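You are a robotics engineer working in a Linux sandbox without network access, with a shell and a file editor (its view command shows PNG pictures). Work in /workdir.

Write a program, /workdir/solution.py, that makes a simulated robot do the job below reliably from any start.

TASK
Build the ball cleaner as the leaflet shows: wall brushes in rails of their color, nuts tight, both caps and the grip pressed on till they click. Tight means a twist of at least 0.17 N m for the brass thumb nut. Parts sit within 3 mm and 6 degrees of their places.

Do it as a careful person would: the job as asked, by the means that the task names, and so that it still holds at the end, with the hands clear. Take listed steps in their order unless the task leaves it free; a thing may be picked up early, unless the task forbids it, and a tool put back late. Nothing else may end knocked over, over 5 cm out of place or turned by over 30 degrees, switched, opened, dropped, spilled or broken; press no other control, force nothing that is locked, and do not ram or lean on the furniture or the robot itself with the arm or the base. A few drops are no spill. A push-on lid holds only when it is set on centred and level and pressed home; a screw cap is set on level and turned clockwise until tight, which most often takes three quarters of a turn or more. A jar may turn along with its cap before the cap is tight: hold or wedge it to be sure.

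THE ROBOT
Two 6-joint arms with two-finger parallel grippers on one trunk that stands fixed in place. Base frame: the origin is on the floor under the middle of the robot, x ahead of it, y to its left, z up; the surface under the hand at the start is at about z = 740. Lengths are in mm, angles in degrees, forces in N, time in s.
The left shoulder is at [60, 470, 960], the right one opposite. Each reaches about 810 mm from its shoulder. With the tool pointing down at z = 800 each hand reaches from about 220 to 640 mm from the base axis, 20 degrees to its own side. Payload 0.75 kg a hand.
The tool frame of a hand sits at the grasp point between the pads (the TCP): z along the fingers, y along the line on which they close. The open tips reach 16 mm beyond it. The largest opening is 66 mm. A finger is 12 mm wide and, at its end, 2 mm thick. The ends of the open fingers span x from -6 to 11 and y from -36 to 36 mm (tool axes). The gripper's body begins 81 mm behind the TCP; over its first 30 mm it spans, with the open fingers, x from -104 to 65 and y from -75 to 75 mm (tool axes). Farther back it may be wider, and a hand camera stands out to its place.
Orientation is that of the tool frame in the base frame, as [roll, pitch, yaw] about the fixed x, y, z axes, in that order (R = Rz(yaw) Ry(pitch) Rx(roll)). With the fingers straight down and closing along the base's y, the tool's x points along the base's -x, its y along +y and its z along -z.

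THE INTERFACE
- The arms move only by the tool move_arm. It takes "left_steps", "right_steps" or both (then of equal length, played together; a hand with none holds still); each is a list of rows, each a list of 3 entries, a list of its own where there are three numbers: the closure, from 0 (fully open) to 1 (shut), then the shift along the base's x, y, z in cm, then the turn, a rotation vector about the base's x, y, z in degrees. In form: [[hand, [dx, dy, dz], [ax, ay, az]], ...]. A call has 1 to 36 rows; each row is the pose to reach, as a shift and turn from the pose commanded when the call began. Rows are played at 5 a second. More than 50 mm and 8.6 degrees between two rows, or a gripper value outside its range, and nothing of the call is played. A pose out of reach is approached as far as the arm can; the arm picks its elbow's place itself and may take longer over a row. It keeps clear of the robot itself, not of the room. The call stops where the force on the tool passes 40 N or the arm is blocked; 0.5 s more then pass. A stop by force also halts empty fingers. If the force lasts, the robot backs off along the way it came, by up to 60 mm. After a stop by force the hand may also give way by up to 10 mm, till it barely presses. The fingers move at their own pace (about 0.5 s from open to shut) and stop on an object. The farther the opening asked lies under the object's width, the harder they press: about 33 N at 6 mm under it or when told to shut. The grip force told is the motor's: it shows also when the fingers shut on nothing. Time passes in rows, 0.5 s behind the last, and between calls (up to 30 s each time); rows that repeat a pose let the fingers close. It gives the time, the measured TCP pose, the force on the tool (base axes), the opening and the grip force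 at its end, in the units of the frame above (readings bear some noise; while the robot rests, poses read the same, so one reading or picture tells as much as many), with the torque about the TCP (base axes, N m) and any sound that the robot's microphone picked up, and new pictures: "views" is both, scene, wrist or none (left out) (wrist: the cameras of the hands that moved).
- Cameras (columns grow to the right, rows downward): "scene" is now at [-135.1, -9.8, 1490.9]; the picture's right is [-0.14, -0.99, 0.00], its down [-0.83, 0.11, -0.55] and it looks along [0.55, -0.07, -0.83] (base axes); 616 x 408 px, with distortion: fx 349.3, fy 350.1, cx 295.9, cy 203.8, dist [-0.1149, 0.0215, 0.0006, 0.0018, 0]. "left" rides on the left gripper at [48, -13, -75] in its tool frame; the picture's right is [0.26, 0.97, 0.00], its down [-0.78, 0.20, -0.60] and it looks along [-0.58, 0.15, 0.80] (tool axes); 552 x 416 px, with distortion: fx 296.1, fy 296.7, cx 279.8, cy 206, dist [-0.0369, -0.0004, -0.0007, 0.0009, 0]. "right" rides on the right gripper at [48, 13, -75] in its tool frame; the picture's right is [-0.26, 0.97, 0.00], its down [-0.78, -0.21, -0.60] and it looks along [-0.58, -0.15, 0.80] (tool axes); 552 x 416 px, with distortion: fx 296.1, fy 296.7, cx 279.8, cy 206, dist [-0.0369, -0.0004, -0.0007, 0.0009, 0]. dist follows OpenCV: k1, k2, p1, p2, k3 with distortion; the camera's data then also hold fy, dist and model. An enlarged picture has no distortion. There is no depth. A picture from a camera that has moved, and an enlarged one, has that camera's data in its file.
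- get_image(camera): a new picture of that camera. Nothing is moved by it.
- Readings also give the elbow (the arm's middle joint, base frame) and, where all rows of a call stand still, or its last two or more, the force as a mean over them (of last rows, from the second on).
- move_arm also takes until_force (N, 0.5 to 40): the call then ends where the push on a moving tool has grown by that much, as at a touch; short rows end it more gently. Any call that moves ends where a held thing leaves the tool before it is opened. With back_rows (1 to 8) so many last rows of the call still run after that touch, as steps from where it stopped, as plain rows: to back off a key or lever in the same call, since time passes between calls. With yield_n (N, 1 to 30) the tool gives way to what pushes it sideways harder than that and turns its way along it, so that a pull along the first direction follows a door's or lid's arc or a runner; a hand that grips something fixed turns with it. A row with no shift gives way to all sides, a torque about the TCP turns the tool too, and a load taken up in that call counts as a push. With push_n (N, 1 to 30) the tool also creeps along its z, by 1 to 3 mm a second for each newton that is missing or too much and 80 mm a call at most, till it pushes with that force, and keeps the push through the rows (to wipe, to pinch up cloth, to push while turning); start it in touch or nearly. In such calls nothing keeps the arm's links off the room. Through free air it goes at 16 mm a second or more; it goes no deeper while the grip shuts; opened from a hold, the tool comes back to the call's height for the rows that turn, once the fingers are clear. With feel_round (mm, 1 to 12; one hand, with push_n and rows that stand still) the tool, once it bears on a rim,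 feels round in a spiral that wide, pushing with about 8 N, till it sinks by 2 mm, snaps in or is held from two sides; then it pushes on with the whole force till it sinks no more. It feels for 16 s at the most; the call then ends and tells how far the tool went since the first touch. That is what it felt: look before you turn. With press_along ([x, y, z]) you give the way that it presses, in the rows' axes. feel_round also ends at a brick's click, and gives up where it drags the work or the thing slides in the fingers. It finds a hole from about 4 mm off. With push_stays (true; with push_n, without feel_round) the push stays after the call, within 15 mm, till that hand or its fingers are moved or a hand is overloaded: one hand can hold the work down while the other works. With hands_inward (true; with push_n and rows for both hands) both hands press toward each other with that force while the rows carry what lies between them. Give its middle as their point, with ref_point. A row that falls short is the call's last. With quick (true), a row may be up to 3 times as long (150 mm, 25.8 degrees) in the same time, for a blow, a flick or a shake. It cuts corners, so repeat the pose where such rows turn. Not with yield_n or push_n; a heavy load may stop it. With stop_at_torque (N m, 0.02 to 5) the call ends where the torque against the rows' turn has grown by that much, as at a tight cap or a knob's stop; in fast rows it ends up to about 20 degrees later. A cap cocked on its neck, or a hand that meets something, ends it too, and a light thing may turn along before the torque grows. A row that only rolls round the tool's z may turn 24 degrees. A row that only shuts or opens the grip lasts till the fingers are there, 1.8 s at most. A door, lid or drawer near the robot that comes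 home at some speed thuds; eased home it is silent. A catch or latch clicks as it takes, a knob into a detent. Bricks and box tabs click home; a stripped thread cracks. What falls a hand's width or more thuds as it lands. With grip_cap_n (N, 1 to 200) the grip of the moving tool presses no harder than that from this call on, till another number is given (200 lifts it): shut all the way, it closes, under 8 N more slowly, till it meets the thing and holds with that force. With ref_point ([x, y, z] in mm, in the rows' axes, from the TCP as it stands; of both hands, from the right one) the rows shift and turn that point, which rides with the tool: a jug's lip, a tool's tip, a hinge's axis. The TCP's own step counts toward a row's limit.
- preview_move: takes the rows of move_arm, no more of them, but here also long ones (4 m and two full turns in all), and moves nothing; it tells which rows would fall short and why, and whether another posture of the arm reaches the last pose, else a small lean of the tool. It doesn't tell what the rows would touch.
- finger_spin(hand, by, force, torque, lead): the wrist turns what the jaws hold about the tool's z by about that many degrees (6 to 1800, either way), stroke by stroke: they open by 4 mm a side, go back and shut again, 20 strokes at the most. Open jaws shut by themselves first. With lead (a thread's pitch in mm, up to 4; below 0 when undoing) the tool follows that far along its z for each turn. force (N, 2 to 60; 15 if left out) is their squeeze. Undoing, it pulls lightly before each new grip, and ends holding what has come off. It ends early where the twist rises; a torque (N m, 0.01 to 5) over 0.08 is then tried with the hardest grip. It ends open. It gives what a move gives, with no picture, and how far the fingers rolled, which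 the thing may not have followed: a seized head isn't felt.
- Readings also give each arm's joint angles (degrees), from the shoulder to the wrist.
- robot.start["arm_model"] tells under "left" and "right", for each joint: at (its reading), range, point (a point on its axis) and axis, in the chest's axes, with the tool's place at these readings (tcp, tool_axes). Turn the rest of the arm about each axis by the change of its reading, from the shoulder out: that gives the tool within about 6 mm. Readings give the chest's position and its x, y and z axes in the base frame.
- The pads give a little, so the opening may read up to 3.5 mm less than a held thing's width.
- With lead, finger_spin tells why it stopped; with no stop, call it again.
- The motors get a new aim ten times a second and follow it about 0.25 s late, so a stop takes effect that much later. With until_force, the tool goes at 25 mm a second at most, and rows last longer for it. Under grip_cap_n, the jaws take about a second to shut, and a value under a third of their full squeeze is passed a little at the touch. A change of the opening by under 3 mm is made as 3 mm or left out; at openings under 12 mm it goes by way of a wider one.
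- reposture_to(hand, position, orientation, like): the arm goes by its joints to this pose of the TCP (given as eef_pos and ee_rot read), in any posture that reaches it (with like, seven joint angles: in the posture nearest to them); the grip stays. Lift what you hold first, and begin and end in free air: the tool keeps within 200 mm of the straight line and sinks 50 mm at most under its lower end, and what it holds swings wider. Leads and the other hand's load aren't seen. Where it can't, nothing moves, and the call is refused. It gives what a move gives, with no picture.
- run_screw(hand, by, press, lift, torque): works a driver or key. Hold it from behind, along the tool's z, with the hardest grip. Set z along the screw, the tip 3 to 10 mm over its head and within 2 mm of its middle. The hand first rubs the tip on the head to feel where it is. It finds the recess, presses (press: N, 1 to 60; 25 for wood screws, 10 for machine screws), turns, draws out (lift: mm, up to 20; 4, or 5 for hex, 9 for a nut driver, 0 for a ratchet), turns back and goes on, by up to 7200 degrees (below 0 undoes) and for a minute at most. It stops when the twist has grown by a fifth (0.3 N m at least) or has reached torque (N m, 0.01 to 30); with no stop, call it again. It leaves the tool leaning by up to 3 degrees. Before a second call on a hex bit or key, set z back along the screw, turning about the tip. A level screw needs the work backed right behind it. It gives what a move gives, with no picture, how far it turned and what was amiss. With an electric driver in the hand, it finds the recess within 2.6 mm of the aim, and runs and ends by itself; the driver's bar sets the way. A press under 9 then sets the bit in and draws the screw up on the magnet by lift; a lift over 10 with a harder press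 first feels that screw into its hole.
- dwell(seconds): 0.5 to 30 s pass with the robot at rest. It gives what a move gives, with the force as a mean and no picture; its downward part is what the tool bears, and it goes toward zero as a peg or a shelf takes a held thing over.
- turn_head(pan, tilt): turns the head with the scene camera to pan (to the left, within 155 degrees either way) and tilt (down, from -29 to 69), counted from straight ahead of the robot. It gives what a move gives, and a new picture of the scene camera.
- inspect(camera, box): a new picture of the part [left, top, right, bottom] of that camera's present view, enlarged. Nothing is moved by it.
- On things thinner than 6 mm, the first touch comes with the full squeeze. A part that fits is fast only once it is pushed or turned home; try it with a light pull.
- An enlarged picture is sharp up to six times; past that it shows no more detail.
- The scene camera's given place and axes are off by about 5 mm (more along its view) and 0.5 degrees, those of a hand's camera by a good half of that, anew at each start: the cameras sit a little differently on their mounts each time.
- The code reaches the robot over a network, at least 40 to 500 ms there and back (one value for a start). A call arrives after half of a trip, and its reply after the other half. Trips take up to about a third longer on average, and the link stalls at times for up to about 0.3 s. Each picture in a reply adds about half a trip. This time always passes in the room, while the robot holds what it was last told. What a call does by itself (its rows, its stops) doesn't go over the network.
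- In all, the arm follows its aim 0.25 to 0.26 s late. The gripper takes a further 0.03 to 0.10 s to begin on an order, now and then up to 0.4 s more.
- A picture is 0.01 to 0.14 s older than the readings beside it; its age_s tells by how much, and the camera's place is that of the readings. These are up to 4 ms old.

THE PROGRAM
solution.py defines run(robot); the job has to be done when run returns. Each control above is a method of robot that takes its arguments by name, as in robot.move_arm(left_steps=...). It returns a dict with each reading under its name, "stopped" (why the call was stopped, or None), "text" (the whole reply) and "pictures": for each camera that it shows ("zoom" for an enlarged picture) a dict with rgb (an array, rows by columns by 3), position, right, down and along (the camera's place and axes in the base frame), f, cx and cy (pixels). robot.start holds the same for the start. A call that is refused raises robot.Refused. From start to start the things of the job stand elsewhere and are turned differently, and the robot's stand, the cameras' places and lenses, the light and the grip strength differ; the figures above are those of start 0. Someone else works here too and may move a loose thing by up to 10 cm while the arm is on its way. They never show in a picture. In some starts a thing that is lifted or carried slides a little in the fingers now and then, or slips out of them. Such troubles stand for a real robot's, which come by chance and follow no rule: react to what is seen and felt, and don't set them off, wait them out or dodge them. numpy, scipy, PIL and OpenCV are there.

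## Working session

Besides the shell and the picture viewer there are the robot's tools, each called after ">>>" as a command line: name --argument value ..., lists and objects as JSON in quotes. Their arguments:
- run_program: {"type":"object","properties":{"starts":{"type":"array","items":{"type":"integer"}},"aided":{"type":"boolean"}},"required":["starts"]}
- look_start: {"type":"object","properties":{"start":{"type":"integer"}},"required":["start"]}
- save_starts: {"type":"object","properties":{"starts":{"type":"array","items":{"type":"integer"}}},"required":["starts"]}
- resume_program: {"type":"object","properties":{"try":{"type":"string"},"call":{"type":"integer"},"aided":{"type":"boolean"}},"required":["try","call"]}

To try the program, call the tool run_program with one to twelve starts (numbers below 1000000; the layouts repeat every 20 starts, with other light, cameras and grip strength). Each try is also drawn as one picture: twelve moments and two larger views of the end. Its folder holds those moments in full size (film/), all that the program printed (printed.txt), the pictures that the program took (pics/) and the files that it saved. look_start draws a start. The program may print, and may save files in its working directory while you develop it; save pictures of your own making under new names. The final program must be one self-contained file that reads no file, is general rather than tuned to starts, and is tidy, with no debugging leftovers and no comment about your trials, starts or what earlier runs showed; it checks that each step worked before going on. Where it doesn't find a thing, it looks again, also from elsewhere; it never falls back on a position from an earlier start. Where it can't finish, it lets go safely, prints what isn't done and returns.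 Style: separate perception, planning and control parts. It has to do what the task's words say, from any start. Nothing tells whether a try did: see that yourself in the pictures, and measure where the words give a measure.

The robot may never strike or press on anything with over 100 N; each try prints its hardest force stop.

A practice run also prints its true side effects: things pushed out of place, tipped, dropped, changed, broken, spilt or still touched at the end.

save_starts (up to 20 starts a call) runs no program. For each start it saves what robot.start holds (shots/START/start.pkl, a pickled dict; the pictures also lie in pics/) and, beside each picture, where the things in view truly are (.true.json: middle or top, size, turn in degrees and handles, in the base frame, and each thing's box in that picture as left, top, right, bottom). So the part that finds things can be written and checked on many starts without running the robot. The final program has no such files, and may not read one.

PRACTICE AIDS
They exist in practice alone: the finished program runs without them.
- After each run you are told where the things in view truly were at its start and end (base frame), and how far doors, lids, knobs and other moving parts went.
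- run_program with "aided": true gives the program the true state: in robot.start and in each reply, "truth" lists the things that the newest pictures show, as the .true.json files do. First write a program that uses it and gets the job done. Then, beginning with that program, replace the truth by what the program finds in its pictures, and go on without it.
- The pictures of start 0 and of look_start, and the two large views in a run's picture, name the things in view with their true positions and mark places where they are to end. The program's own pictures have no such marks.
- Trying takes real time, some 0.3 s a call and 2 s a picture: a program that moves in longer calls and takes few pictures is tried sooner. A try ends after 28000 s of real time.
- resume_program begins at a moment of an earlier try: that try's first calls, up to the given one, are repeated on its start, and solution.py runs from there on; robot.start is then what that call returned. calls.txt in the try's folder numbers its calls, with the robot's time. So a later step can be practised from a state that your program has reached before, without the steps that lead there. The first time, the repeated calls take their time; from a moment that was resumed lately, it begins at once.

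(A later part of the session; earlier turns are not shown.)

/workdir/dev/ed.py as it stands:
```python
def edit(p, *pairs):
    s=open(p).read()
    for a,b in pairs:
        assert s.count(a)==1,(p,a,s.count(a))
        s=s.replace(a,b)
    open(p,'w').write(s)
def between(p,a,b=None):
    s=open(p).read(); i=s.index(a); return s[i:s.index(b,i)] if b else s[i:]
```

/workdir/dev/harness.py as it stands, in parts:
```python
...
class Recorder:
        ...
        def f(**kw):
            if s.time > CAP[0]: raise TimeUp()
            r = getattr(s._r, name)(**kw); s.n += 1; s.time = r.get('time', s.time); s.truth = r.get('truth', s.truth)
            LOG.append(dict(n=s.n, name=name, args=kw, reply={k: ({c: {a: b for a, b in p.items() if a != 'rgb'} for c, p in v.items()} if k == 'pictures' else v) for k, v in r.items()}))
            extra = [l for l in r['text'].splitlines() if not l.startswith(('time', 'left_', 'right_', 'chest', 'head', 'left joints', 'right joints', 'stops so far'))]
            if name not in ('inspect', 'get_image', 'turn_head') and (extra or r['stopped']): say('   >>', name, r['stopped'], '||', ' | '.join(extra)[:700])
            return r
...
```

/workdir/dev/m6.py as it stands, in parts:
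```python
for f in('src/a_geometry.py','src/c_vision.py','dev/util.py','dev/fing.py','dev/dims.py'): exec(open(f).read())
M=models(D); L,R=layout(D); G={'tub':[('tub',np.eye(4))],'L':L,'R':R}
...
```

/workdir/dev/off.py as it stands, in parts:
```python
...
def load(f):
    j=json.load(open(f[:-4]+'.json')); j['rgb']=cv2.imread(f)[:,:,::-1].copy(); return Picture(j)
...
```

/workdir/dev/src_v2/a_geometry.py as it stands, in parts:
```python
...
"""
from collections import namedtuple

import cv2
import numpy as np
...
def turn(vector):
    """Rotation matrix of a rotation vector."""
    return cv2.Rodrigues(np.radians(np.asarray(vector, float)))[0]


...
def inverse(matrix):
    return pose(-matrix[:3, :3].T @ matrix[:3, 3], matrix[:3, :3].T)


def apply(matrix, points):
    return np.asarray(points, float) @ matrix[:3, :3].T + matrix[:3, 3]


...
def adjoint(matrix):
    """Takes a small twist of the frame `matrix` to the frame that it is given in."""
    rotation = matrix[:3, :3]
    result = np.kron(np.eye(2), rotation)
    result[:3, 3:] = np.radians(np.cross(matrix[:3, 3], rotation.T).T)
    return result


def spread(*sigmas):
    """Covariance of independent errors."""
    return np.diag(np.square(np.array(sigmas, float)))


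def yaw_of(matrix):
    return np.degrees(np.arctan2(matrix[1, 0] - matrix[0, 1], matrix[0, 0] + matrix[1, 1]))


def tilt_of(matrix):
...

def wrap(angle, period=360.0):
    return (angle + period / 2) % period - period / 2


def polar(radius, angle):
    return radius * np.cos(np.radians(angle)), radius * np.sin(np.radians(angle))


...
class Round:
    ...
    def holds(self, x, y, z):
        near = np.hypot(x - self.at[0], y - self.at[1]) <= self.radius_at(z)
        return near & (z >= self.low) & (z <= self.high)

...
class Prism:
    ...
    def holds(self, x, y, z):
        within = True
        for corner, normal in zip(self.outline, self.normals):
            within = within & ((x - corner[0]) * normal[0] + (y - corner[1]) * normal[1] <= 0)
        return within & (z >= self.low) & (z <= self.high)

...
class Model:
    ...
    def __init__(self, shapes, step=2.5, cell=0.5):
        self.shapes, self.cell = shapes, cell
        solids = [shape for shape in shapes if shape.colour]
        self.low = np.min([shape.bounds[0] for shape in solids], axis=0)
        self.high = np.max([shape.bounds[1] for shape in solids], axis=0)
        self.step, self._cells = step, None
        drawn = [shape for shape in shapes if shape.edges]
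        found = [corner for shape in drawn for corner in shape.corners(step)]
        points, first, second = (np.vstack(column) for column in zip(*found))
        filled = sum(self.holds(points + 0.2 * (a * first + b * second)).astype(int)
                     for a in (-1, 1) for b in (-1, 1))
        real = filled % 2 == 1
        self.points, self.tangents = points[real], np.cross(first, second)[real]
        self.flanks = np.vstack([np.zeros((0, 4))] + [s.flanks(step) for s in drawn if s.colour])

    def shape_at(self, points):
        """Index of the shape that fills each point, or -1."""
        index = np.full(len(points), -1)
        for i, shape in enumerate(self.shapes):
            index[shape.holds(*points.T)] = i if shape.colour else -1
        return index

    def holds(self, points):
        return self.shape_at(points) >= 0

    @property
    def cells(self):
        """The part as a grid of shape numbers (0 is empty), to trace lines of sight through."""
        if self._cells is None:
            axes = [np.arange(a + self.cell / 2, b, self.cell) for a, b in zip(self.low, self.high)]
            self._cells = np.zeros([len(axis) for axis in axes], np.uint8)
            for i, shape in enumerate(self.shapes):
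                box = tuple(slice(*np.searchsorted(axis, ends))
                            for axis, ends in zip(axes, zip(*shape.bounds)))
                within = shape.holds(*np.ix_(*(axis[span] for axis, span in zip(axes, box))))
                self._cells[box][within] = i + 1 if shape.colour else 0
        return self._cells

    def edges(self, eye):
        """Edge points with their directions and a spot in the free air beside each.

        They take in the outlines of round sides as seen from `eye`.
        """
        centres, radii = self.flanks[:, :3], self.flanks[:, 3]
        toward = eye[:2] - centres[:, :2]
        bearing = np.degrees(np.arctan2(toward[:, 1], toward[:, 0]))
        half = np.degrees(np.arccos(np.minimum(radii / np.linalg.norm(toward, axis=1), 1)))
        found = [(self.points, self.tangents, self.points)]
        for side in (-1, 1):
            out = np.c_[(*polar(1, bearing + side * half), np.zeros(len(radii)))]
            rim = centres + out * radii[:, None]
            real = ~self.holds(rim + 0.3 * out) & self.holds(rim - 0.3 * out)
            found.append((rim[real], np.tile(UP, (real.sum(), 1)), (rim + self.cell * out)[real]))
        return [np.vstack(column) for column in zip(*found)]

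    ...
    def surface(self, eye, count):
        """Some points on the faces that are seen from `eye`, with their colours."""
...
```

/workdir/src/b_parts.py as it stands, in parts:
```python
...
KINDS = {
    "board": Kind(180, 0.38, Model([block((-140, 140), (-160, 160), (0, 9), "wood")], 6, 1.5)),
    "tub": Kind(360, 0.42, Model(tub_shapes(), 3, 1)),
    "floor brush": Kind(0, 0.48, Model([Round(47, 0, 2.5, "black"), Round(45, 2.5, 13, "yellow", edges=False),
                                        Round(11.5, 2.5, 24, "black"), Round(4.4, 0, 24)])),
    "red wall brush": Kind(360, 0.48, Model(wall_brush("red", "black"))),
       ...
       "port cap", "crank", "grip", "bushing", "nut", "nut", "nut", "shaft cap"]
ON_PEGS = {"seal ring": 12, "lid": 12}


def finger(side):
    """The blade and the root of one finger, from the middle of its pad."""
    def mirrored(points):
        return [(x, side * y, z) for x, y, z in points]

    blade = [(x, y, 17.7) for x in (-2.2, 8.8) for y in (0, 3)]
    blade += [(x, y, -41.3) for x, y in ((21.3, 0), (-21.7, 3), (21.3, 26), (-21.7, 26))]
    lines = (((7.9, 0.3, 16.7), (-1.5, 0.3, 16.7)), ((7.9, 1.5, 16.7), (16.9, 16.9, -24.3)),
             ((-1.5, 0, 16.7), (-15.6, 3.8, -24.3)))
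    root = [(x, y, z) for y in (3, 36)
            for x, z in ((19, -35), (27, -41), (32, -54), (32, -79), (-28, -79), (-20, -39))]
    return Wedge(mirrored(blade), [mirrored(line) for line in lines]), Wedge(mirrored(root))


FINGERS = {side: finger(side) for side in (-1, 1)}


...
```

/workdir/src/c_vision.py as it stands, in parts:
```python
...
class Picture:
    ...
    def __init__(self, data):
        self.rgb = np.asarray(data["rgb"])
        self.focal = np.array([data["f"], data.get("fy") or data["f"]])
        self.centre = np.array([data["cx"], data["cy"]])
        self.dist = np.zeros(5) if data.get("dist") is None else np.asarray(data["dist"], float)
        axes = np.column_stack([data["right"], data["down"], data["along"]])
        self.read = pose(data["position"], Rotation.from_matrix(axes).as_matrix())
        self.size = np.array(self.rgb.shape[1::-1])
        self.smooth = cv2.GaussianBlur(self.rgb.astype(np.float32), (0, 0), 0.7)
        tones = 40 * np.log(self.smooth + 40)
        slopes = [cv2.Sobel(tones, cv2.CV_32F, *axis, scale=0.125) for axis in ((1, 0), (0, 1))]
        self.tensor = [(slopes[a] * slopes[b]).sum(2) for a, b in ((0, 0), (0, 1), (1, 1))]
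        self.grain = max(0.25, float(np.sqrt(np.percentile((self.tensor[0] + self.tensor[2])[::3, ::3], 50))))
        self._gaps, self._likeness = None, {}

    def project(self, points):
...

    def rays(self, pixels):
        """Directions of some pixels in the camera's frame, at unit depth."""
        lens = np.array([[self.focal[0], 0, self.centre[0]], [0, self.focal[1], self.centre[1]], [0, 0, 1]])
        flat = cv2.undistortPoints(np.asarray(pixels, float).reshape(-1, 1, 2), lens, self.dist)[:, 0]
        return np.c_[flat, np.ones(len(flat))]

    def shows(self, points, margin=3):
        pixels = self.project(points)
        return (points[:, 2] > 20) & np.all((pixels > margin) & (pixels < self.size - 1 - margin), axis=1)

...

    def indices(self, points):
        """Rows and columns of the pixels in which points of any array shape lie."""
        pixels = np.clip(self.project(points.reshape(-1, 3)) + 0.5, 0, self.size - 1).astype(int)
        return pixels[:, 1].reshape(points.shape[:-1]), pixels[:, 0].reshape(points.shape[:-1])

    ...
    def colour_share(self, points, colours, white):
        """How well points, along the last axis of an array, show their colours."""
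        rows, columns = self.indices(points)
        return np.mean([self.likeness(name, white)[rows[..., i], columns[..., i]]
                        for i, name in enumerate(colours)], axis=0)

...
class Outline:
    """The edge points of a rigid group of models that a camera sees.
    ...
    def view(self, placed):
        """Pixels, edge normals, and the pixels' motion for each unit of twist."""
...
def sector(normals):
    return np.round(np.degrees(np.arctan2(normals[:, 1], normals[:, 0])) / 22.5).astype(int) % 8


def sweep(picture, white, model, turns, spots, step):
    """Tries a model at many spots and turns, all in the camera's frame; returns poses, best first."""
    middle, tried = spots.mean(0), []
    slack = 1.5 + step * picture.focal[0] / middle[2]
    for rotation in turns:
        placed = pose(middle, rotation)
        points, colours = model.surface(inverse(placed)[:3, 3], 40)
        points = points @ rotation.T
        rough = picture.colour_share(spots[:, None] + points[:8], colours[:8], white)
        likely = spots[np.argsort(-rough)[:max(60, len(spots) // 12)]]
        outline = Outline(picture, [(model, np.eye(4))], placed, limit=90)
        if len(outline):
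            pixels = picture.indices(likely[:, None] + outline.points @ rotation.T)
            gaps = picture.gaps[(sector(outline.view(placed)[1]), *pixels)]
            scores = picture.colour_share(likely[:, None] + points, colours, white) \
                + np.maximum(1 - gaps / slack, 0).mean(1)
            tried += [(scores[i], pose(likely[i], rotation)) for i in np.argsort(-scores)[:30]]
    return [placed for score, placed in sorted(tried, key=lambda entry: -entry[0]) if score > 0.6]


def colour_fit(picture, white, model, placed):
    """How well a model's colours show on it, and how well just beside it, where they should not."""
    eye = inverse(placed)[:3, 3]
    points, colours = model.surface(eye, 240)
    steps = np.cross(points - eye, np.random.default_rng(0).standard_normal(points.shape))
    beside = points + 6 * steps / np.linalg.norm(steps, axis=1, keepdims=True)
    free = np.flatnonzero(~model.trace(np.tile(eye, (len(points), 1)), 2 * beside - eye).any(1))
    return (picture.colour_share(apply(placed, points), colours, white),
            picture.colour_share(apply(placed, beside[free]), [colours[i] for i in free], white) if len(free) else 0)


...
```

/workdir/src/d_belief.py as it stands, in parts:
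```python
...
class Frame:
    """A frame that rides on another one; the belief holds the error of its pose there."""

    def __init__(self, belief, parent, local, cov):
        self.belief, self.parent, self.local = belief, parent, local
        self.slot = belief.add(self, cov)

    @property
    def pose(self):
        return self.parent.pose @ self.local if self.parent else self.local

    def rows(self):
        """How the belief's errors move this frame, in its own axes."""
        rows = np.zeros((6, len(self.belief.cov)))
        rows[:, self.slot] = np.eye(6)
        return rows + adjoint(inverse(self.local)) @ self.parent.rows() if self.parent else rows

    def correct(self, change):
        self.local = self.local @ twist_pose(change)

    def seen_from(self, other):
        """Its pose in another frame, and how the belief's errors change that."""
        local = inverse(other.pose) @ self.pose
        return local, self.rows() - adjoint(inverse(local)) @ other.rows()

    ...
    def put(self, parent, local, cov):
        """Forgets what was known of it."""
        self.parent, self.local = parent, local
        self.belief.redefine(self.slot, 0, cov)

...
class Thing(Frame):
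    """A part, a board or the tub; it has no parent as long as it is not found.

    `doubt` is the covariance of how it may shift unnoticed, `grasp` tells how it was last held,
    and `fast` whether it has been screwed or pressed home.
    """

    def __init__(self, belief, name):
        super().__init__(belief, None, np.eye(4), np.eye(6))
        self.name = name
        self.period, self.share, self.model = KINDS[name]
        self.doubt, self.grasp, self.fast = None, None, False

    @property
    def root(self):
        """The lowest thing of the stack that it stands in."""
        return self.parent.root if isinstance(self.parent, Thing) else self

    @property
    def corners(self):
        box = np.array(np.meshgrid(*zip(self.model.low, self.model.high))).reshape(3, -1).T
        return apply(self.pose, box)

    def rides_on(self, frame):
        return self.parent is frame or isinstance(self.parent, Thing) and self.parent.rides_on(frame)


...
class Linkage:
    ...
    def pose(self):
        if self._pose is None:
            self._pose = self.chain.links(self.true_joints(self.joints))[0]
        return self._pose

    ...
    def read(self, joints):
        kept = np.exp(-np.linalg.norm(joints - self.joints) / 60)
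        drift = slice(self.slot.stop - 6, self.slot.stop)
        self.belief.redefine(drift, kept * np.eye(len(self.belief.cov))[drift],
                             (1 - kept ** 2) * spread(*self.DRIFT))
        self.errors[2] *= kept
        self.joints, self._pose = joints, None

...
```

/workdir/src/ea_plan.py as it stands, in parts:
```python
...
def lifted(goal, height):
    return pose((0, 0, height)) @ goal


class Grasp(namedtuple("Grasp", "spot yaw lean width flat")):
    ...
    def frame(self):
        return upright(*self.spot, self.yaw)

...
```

View /tmp/m.jpg

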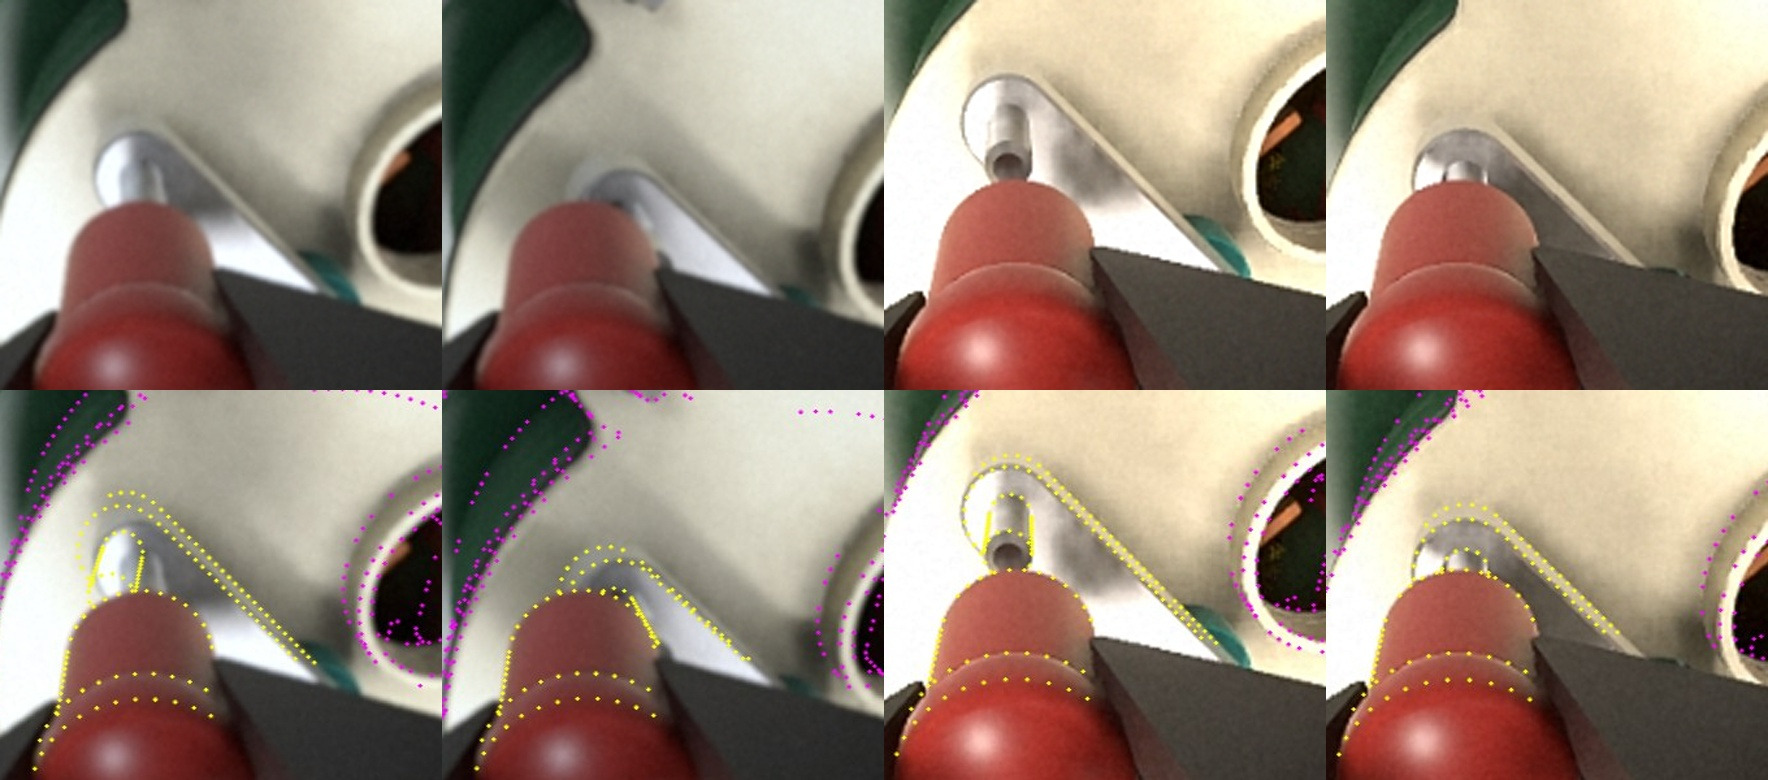

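View /tmp/m1.jpg

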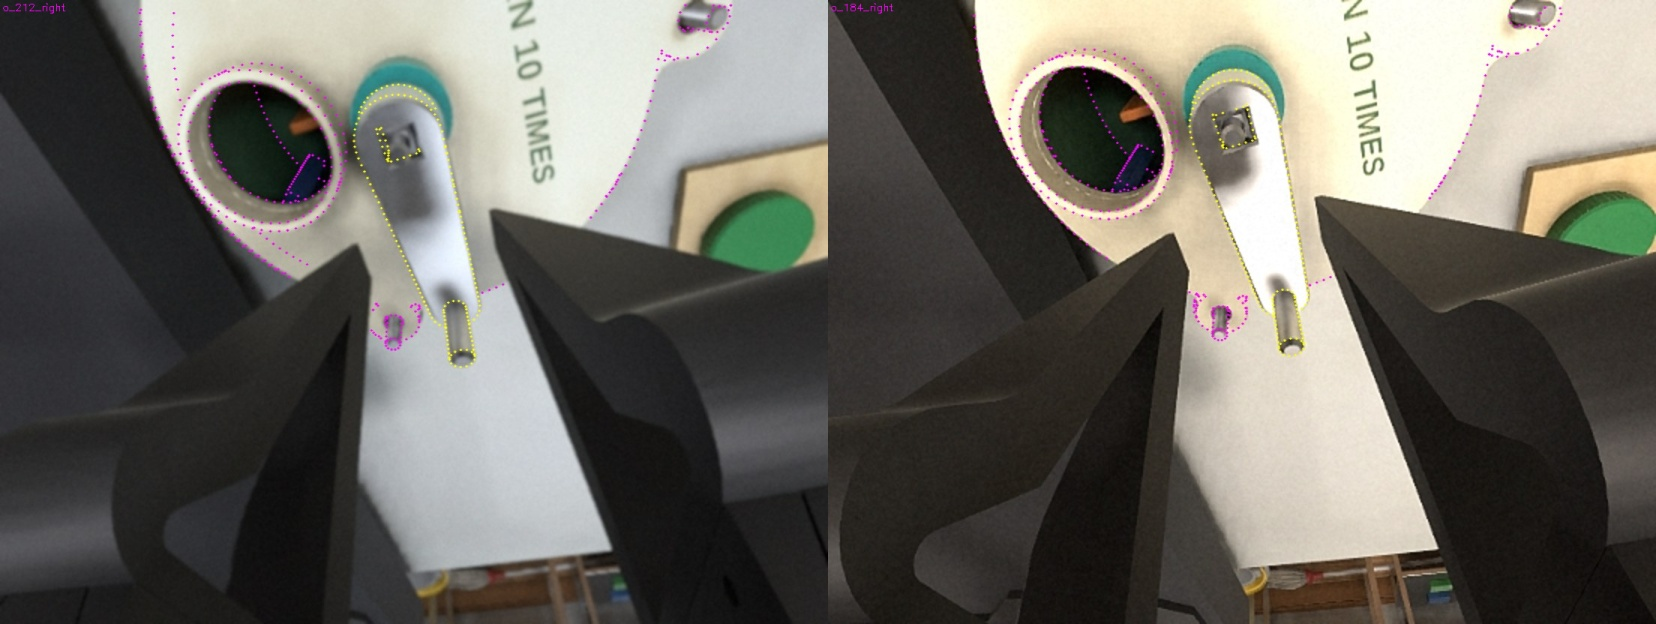

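```bash
cd /workdir && cp -r src /tmp/src_v15 && python3 - <<'EOF'
exec(open('dev/ed.py').read())
# ---------- geometry
edit('src/a_geometry.py',
("from collections import namedtuple\n", "from collections import namedtuple\nfrom functools import cached_property\n"),
("        self.step, self._cells = step, None\n", ""),
(between('src/a_geometry.py', "    def shape_at(self, points):", "    def edges(self, eye):\n        \"\"\"Edge points with"),
'''    def holds(self, points):
        filled = np.zeros(len(points), bool)
        for shape in self.shapes:
            filled[shape.holds(*points.T)] = bool(shape.colour)
        return filled

    @cached_property
    def cells(self):
        """The part as a grid of shape numbers (0 is empty), to trace lines of sight through."""
        axes = [np.arange(a + self.cell / 2, b, self.cell) for a, b in zip(self.low, self.high)]
        cells = np.zeros([len(axis) for axis in axes], np.uint8)
        for i, shape in enumerate(self.shapes):
            box = tuple(slice(*np.searchsorted(axis, ends)) for axis, ends in zip(axes, zip(*shape.bounds)))
            within = shape.holds(*np.ix_(*(axis[span] for axis, span in zip(axes, box))))
            cells[box][within] = i + 1 if shape.colour else 0
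        return cells

    @cached_property
    def relief(self):
        """The height of the part over each cell of its ground plan, with a border of nothing."""
        filled = self.cells > 0
        tops = self.low[2] + self.cell * (filled.shape[2] - filled[..., ::-1].argmax(2))
        return np.pad(np.where(filled.any(2), tops, -np.inf), 1, constant_values=-np.inf)

    def top(self, spots):
        index = np.clip((spots - self.low[:2]) / self.cell + 1, 0, np.array(self.relief.shape) - 1)
        return self.relief[tuple(index.astype(int).T)]

'''),
("def spread(*sigmas):\n    \"\"\"Covariance of independent errors.\"\"\"\n    return np.diag(np.square(np.array(sigmas, float)))\n",
'''def spread(*sigmas):
    """Covariance of independent errors."""
    return np.diag(np.square(np.array(sigmas, float)))


def carried(matrix, cov):
    """The covariance of a twist of the frame `matrix`, in the frame that it is given in."""
    return adjoint(matrix) @ cov @ adjoint(matrix).T
'''),
("def wrap(angle, period=360.0):", '''def lifted(matrix, height):
    return pose((0, 0, height)) @ matrix


def wrap(angle, period=360.0):'''),
)
edit('src/b_parts.py',
('ON_PEGS = {"seal ring": 12, "lid": 12}\n',
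'''ON_PEGS = {"seal ring": 12, "lid": 12}
# The ways in which a fallen part comes to rest: toward which side it tips, and how far.
TIPS = {
    "red wall brush": [(0, 90), (180, 90)], "blue wall brush": [(0, 90), (180, 90)],
    "rotor": [(0, 108), (120, 108), (-120, 108)], "crank": [(0, 90), (180, 90)], "grip": [(0, 87)],
    "nut": [(0, 51), (0, 90), (0, 180)], "bushing": [(0, 50), (0, 90), (0, 180)],
    "port cap": [(0, 90), (0, 180)], "shaft cap": [(0, 90), (0, 180)],
}


def rests(name):
    """The poses in which a part can lie, each over the middle of its patch of ground."""
    poses = []
    for side, angle in [(0, 0)] * ("wall brush" not in name) + TIPS.get(name, []):
        rotation = turn((*polar(angle, side + 90), 0))
        points = KINDS[name].model.points @ rotation.T
        poses.append(pose(-np.r_[(points.min(0) + points.max(0))[:2] / 2, points[:, 2].min()], rotation))
    return poses
'''))
# ---------- vision
edit('src/c_vision.py',
("        self._gaps, self._likeness = None, {}\n", "        self._likeness = {}\n"),
(between('src/c_vision.py', "    def rays(self, pixels):", "    def shows("), ""),
(between('src/c_vision.py', "    @property\n    def gaps(self):", "    def indices("),
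'''    @cached_property
    def gaps(self):
        """For eight edge directions, each pixel's distance from the nearest such edge."""
        xx, xy, yy = (cv2.GaussianBlur(part, (0, 0), 0.8) for part in self.tensor)
        strength = np.sqrt(np.hypot(xx - yy, 2 * xy))
        angle = 0.5 * np.arctan2(2 * xy, xx - yy)
        slopes = [(100 * strength * f(angle)).astype(np.int16) for f in (np.cos, np.sin)]
        limit = 100 * (0.5 + 1.5 * self.grain)
        edges = cv2.Canny(*slopes, 0.7 * limit, limit, L2gradient=True) > 0
        marks = [edges & (np.abs(wrap(np.degrees(angle) - 22.5 * k, 180)) < 20) for k in range(8)]
        return np.stack([cv2.distanceTransform((~mark).astype(np.uint8), cv2.DIST_L2, 3) for mark in marks])

'''),
(between('src/c_vision.py', "def sweep(", "def colour_fit("),
'''def sweep(picture, white, model, rest, turns, spots, step):
    """Tries a resting model at many spots and turns of its ground, all in the camera's frame.

    Returns the likely poses of the ground, the best first.
    """
    middle, tried = spots.mean(0), []
    slack = 1.5 + step * picture.focal[0] / middle[2]
    for rotation in turns:
        ground = pose(middle, rotation)
        points, colours = model.surface(inverse(ground @ rest)[:3, 3], 40)
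        points = apply(rest, points) @ rotation.T
        rough = picture.colour_share(spots[:, None] + points[:8], colours[:8], white)
        likely = spots[np.argsort(-rough)[:max(60, len(spots) // 12)]]
        outline = Outline(picture, [(model, rest)], ground, limit=90)
        if len(outline):
            pixels = picture.indices(likely[:, None] + outline.points @ rotation.T)
            gaps = picture.gaps[(sector(outline.view(ground)[1]), *pixels)]
            scores = picture.colour_share(likely[:, None] + points, colours, white) \\
                + np.maximum(1 - gaps / slack, 0).mean(1)
            tried += [(scores[i], pose(likely[i], rotation)) for i in np.argsort(-scores)[:30]]
    return [ground for score, ground in sorted(tried, key=lambda entry: -entry[0]) if score > 0.6]


'''))
edit('src/d_belief.py',
("    and `fast` whether it has been screwed or pressed home.\n", "    and `fast` whether it is screwed or pressed on.\n"),
("    def rides_on(self, frame):", '''    @property
    def top(self):
        return apply(self.pose, self.model.points)[:, 2].max()

    def lose(self):
        """Takes it to be missing; its pose then tells where it was last."""
        self.put(None, self.pose, np.eye(6))
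        self.fast = False

    def rides_on(self, frame):'''))
EOF
python3 - <<'EOF'
import pickle
s=pickle.load(open('/workdir/shots/0/start.pkl','rb')); print(s['arm_model']['right']['range'])
EOF
grep -n 'rays(\|shape_at\|\.step\b' src/*.py
```

```text
[[-175.0, 175.0], [-104.0, 70.0], [0.0, 0.0], [2.0, 178.0], [-175.0, 175.0], [-105.0, 126.0], [-175.0, 175.0]]
```

```bash
cd /workdir && ls && wc -l src/*.py dev/*.py && cat build.sh && cat src/a_geometry.py
```

```text
__pycache__
build.sh
dev
pics
runs
shots
solution.py
src
start0
tool_layouts.py
   306 src/a_geometry.py
   138 src/b_parts.py
   249 src/c_vision.py
   235 src/d_belief.py
   234 src/e_scene.py
   239 src/ea_plan.py
   194 src/f_control.py
   237 src/g_skills.py
   119 src/h_job.py
    88 dev/base.py
    22 dev/c1.py
    19 dev/c2.py
   104 dev/common.py
    14 dev/crop.py
    27 dev/d1.py
    37 dev/d2.py
     9 dev/d3.py
    51 dev/d4.py
     5 dev/d5.py
    15 dev/d6.py
    49 dev/dims.py
    16 dev/e1.py
    21 dev/e2.py
    17 dev/e3.py
    26 dev/e4.py
     8 dev/ed.py
     8 dev/fing.py
    65 dev/harness.py
    22 dev/j1.py
    51 dev/j2.py
    33 dev/k1.py
    32 dev/k10.py
    22 dev/k11.py
    30 dev/k12.py
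    22 dev/k2.py
    15 dev/k3.py
    20 dev/k4.py
    30 dev/k5.py
     8 dev/k6.py
    14 dev/k7.py
     5 dev/k8.py
    24 dev/k9.py
     9 dev/m1.py
    31 dev/m2.py
    43 dev/m3.py
     8 dev/m4.py
    11 dev/m5.py
    18 dev/m6.py
    27 dev/m7.py
     6 dev/m8.py
    25 dev/m9.py
    14 dev/mont.py
    18 dev/off.py
    26 dev/p1.py
    14 dev/plot.py
    23 dev/replay.py
    23 dev/s1.py
    24 dev/s2.py
    22 dev/s3.py
    21 dev/s4.py
    22 dev/s5.py
    24 dev/s6.py
     9 dev/s7.py
    14 dev/s8.py
     9 dev/t1.py
    18 dev/util.py
    12 dev/x1.py
    46 dev/x2.py
    42 dev/x3.py
    12 dev/x4.py
    30 dev/x5.py
    27 dev/x6.py
    31 dev/x7.py
    64 dev/x8.py
  3603 total
#!/bin/bash
# build.sh [dev script]: concatenates the sources into solution.py
cd /workdir
if [ -n "$1" ]; then cat src/*.py dev/harness.py dev/common.py "$@" > solution.py; else cat src/*.py > solution.py; fi
python3 -m py_compile solution.py
"""Builds the ball cleaner from its leaflet with two soft arms and three cameras.

Lengths are in mm, angles in degrees, and poses are 4 x 4 matrices in the base frame.
"""
from collections import namedtuple
from functools import cached_property

import cv2
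import numpy as np
from scipy.linalg import block_diag
from scipy.spatial import ConvexHull
from scipy.spatial.transform import Rotation

# =============================================================================
# Geometry: poses and solid shapes
# =============================================================================


def turn(vector):
    """Rotation matrix of a rotation vector."""
    return cv2.Rodrigues(np.radians(np.asarray(vector, float)))[0]


def turn_vector(rotation):
    return Rotation.from_matrix(rotation).as_rotvec(degrees=True)


def pose(position=(0, 0, 0), rotation=None):
    matrix = np.eye(4)
    matrix[:3, 3] = position
    if rotation is not None:
        matrix[:3, :3] = rotation
    return matrix


def upright(x=0.0, y=0.0, z=0.0, yaw=0.0):
    return pose((x, y, z), turn((0, 0, yaw)))


def inverse(matrix):
    return pose(-matrix[:3, :3].T @ matrix[:3, 3], matrix[:3, :3].T)


def apply(matrix, points):
    return np.asarray(points, float) @ matrix[:3, :3].T + matrix[:3, 3]


def twist_pose(twist):
    """Pose of six numbers: a shift and a rotation vector."""
    return pose(twist[:3], turn(twist[3:]))


def pose_twist(matrix):
    return np.r_[matrix[:3, 3], turn_vector(matrix[:3, :3])]


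def adjoint(matrix):
    """Takes a small twist of the frame `matrix` to the frame that it is given in."""
    rotation = matrix[:3, :3]
    result = np.kron(np.eye(2), rotation)
    result[:3, 3:] = np.radians(np.cross(matrix[:3, 3], rotation.T).T)
    return result


def spread(*sigmas):
    """Covariance of independent errors."""
    return np.diag(np.square(np.array(sigmas, float)))


def carried(matrix, cov):
    """The covariance of a twist of the frame `matrix`, in the frame that it is given in."""
    return adjoint(matrix) @ cov @ adjoint(matrix).T


def yaw_of(matrix):
    return np.degrees(np.arctan2(matrix[1, 0] - matrix[0, 1], matrix[0, 0] + matrix[1, 1]))


def tilt_of(matrix):
    return np.degrees(np.arccos(np.clip(matrix[2, 2], -1, 1)))


def lifted(matrix, height):
    return pose((0, 0, height)) @ matrix


def wrap(angle, period=360.0):
    return (angle + period / 2) % period - period / 2


def polar(radius, angle):
    return radius * np.cos(np.radians(angle)), radius * np.sin(np.radians(angle))


def along(start, end, step):
    """Evenly spaced points inside a line, with its direction at each."""
    start, end = np.asarray(start, float), np.asarray(end, float)
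    length = np.linalg.norm(end - start)
    count = max(1, round(length / step))
    points = start + np.outer((np.arange(count) + 0.5) / count, end - start)
    return points, np.tile((end - start) / length, (count, 1))


UP = np.array([0.0, 0.0, 1.0])


class Round:
    """An upright cylinder or cone; without a colour it is a hole."""

    def __init__(self, radius, low, high, colour=None, at=(0, 0), top_radius=None, edges=True):
        self.radii = (radius, radius if top_radius is None else top_radius)
        self.low, self.high, self.colour, self.edges = low, high, colour, edges
        self.at = np.array(at, float)
        self.bounds = (np.r_[self.at - max(self.radii), low], np.r_[self.at + max(self.radii), high])

    def radius_at(self, z):
        return np.interp(z, (self.low, self.high), self.radii)

    def holds(self, x, y, z):
        near = np.hypot(x - self.at[0], y - self.at[1]) <= self.radius_at(z)
        return near & (z >= self.low) & (z <= self.high)

    def corners(self, step):
        """Points on its edges, each with the normals of the two faces that meet there."""
        for z, radius in zip((self.low, self.high), self.radii):
            count = max(12, round(2 * np.pi * radius / step))
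            out = np.c_[(*polar(1, np.arange(count) * 360 / count), np.zeros(count))]
            yield np.r_[self.at, z] + radius * out, out, np.tile(UP, (count, 1))

    def flanks(self, step):
        """Points on its axis with their radii, from which its outline is found."""
        points = along((*self.at, self.low), (*self.at, self.high), step)[0]
        return np.c_[points, self.radius_at(points[:, 2])]


class Prism:
    """An upright prism on a convex outline; without a colour it is a hole."""

    def __init__(self, outline, low, high, colour=None, edges=True):
        outline = np.array(outline, float)
        self.outline = outline[ConvexHull(outline).vertices]
        self.low, self.high, self.colour, self.edges = low, high, colour, edges
        sides = np.roll(self.outline, -1, axis=0) - self.outline
        self.normals = np.c_[sides[:, 1], -sides[:, 0], np.zeros(len(sides))]
        self.normals /= np.linalg.norm(self.normals, axis=1, keepdims=True)
        self.bounds = (np.r_[outline.min(0), low], np.r_[outline.max(0), high])

    def holds(self, x, y, z):
        within = True
        for corner, normal in zip(self.outline, self.normals):
            within = within & ((x - corner[0]) * normal[0] + (y - corner[1]) * normal[1] <= 0)
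        return within & (z >= self.low) & (z <= self.high)

    def corners(self, step):
        for i, (corner, normal) in enumerate(zip(self.outline, self.normals)):
            following = self.outline[(i + 1) % len(self.outline)]
            lines = [((*corner, z), (*following, z), UP) for z in (self.low, self.high)]
            if normal @ self.normals[i - 1] < 0.6:
                lines.append(((*corner, self.low), (*corner, self.high), self.normals[i - 1]))
            for start, end, other in lines:
                points = along(start, end, step)[0]
                yield points, np.tile(normal, (len(points), 1)), np.tile(other, (len(points), 1))

    def flanks(self, step):
        return np.zeros((0, 4))


def block(xs, ys, zs, colour=None, yaw=0.0, edges=True):
    outline = np.array([(x, y) for x in xs for y in ys], float) @ turn((0, 0, yaw))[:2, :2].T
    return Prism(outline, *zs, colour, edges)


def rounded(circles, low, high, colour):
    """A prism drawn tight round some circles, each given as (x, y, radius)."""
    angles = np.arange(0, 360, 15)
    outline = np.vstack([np.c_[polar(radius, angles)] + (x, y) for x, y, radius in circles])
    return Prism(outline, low, high, colour)


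class Model:
    """A part made of shapes, added or cut away in their order, with points on its edges."""

    def __init__(self, shapes, step=2.5, cell=0.5):
        self.shapes, self.cell = shapes, cell
        solids = [shape for shape in shapes if shape.colour]
        self.low = np.min([shape.bounds[0] for shape in solids], axis=0)
        self.high = np.max([shape.bounds[1] for shape in solids], axis=0)
        drawn = [shape for shape in shapes if shape.edges]
        found = [corner for shape in drawn for corner in shape.corners(step)]
        points, first, second = (np.vstack(column) for column in zip(*found))
        filled = sum(self.holds(points + 0.2 * (a * first + b * second)).astype(int)
                     for a in (-1, 1) for b in (-1, 1))
        real = filled % 2 == 1
        self.points, self.tangents = points[real], np.cross(first, second)[real]
        self.flanks = np.vstack([np.zeros((0, 4))] + [s.flanks(step) for s in drawn if s.colour])

    def holds(self, points):
        filled = np.zeros(len(points), bool)
        for shape in self.shapes:
            filled[shape.holds(*points.T)] = bool(shape.colour)
        return filled

    @cached_property
    def cells(self):
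        """The part as a grid of shape numbers (0 is empty), to trace lines of sight through."""
        axes = [np.arange(a + self.cell / 2, b, self.cell) for a, b in zip(self.low, self.high)]
        cells = np.zeros([len(axis) for axis in axes], np.uint8)
        for i, shape in enumerate(self.shapes):
            box = tuple(slice(*np.searchsorted(axis, ends)) for axis, ends in zip(axes, zip(*shape.bounds)))
            within = shape.holds(*np.ix_(*(axis[span] for axis, span in zip(axes, box))))
            cells[box][within] = i + 1 if shape.colour else 0
        return cells

    @cached_property
    def relief(self):
        """The height of the part over each cell of its ground plan, with a border of nothing."""
        filled = self.cells > 0
        tops = self.low[2] + self.cell * (filled.shape[2] - filled[..., ::-1].argmax(2))
        return np.pad(np.where(filled.any(2), tops, -np.inf), 1, constant_values=-np.inf)

    def top(self, spots):
        index = np.clip((spots - self.low[:2]) / self.cell + 1, 0, np.array(self.relief.shape) - 1)
        return self.relief[tuple(index.astype(int).T)]

    def edges(self, eye):
        """Edge points with their directions and a spot in the free air beside each.

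        They take in the outlines of round sides as seen from `eye`.
        """
        centres, radii = self.flanks[:, :3], self.flanks[:, 3]
        toward = eye[:2] - centres[:, :2]
        bearing = np.degrees(np.arctan2(toward[:, 1], toward[:, 0]))
        half = np.degrees(np.arccos(np.minimum(radii / np.linalg.norm(toward, axis=1), 1)))
        found = [(self.points, self.tangents, self.points)]
        for side in (-1, 1):
            out = np.c_[(*polar(1, bearing + side * half), np.zeros(len(radii)))]
            rim = centres + out * radii[:, None]
            real = ~self.holds(rim + 0.3 * out) & self.holds(rim - 0.3 * out)
            found.append((rim[real], np.tile(UP, (real.sum(), 1)), (rim + self.cell * out)[real]))
        return [np.vstack(column) for column in zip(*found)]

    def trace(self, starts, ends):
        """Shape numbers met along straight lines, one row for each line."""
        span = ends - starts
        span[np.abs(span) < 1e-9] = 1e-9
        a, b = (self.low - starts) / span, (self.high - starts) / span
        enter = np.maximum(np.minimum(a, b).max(1), 0)
        leave = np.minimum(np.maximum(a, b).min(1), 1)
        crossing = enter < leave
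        if not crossing.any():
            return np.zeros((len(starts), 1), np.uint8)
        first = (starts + enter[:, None] * span - self.low)[crossing] / self.cell
        inside = ((leave - enter)[:, None] * span)[crossing] / self.cell
        count = int(np.linalg.norm(inside, axis=1).max() / 1.5) + 1
        shares = (np.arange(count, dtype=np.float32) + 0.5) / count
        index = tuple(np.clip((first[:, k, None] + inside[:, k, None] * shares).astype(int), 0, size - 1)
                      for k, size in enumerate(self.cells.shape))
        met = np.zeros((len(starts), count), np.uint8)
        met[crossing] = self.cells[index]
        return met

    def surface(self, eye, count):
        """Some points on the faces that are seen from `eye`, with their colours."""
        filled = np.argwhere(self.cells[::2, ::2, ::2])
        inner = self.low + (2 * filled[np.random.default_rng(0).integers(len(filled), size=count)] + 0.5) * self.cell
        toward = (eye - inner) / np.linalg.norm(eye - inner, axis=1, keepdims=True)
        shares = np.arange(0, np.linalg.norm(self.high - self.low), 1.0)
        lines = inner[:, None] + toward[:, None] * shares[::-1, None]
        index = ((lines - self.low) / self.cell).astype(int)
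        inside = np.all((lines >= self.low) & (index < self.cells.shape), axis=2)
        met = np.zeros(inside.shape, np.uint8)
        met[inside] = self.cells[tuple(index[inside].T)]
        first = np.arange(count), np.argmax(met > 0, axis=1)
        return lines[first], [self.shapes[number - 1].colour for number in met[first]]

    def hides(self, points, eye):
        toward = eye - points
        starts = points + 3 * self.cell * toward / np.linalg.norm(toward, axis=1, keepdims=True)
        return np.count_nonzero(self.trace(starts, np.tile(eye, (len(points), 1))), axis=1) > 1


class Wedge:
    """A convex lump of the robot: it hides what lies behind it and has a few sharp edges."""

    def __init__(self, vertices, lines=()):
        self.vertices = np.array(vertices, float)
        self.planes = ConvexHull(self.vertices).equations
        sampled = [along(start, end, 1.5) for start, end in lines]
        self.points = np.vstack([np.zeros((0, 3))] + [points for points, _ in sampled])
        self.tangents = np.vstack([np.zeros((0, 3))] + [tangents for _, tangents in sampled])

    def edges(self, eye):
        return self.points, self.tangents, self.points

    def meets(self, points, margin):
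        return np.any(np.all(points @ self.planes[:, :3].T + self.planes[:, 3] < margin, axis=1))

    def hides(self, points, eye):
        height = points @ self.planes[:, :3].T + self.planes[:, 3]
        rate = (eye - points) @ self.planes[:, :3].T
        crossing = -height / np.where(np.abs(rate) < 1e-9, 1e-9, rate)
        enter = np.where(rate < 0, crossing, 0).max(1)
        leave = np.where(rate >= 0, crossing, 1).min(1)
        return np.maximum(enter, 0) < leave
```

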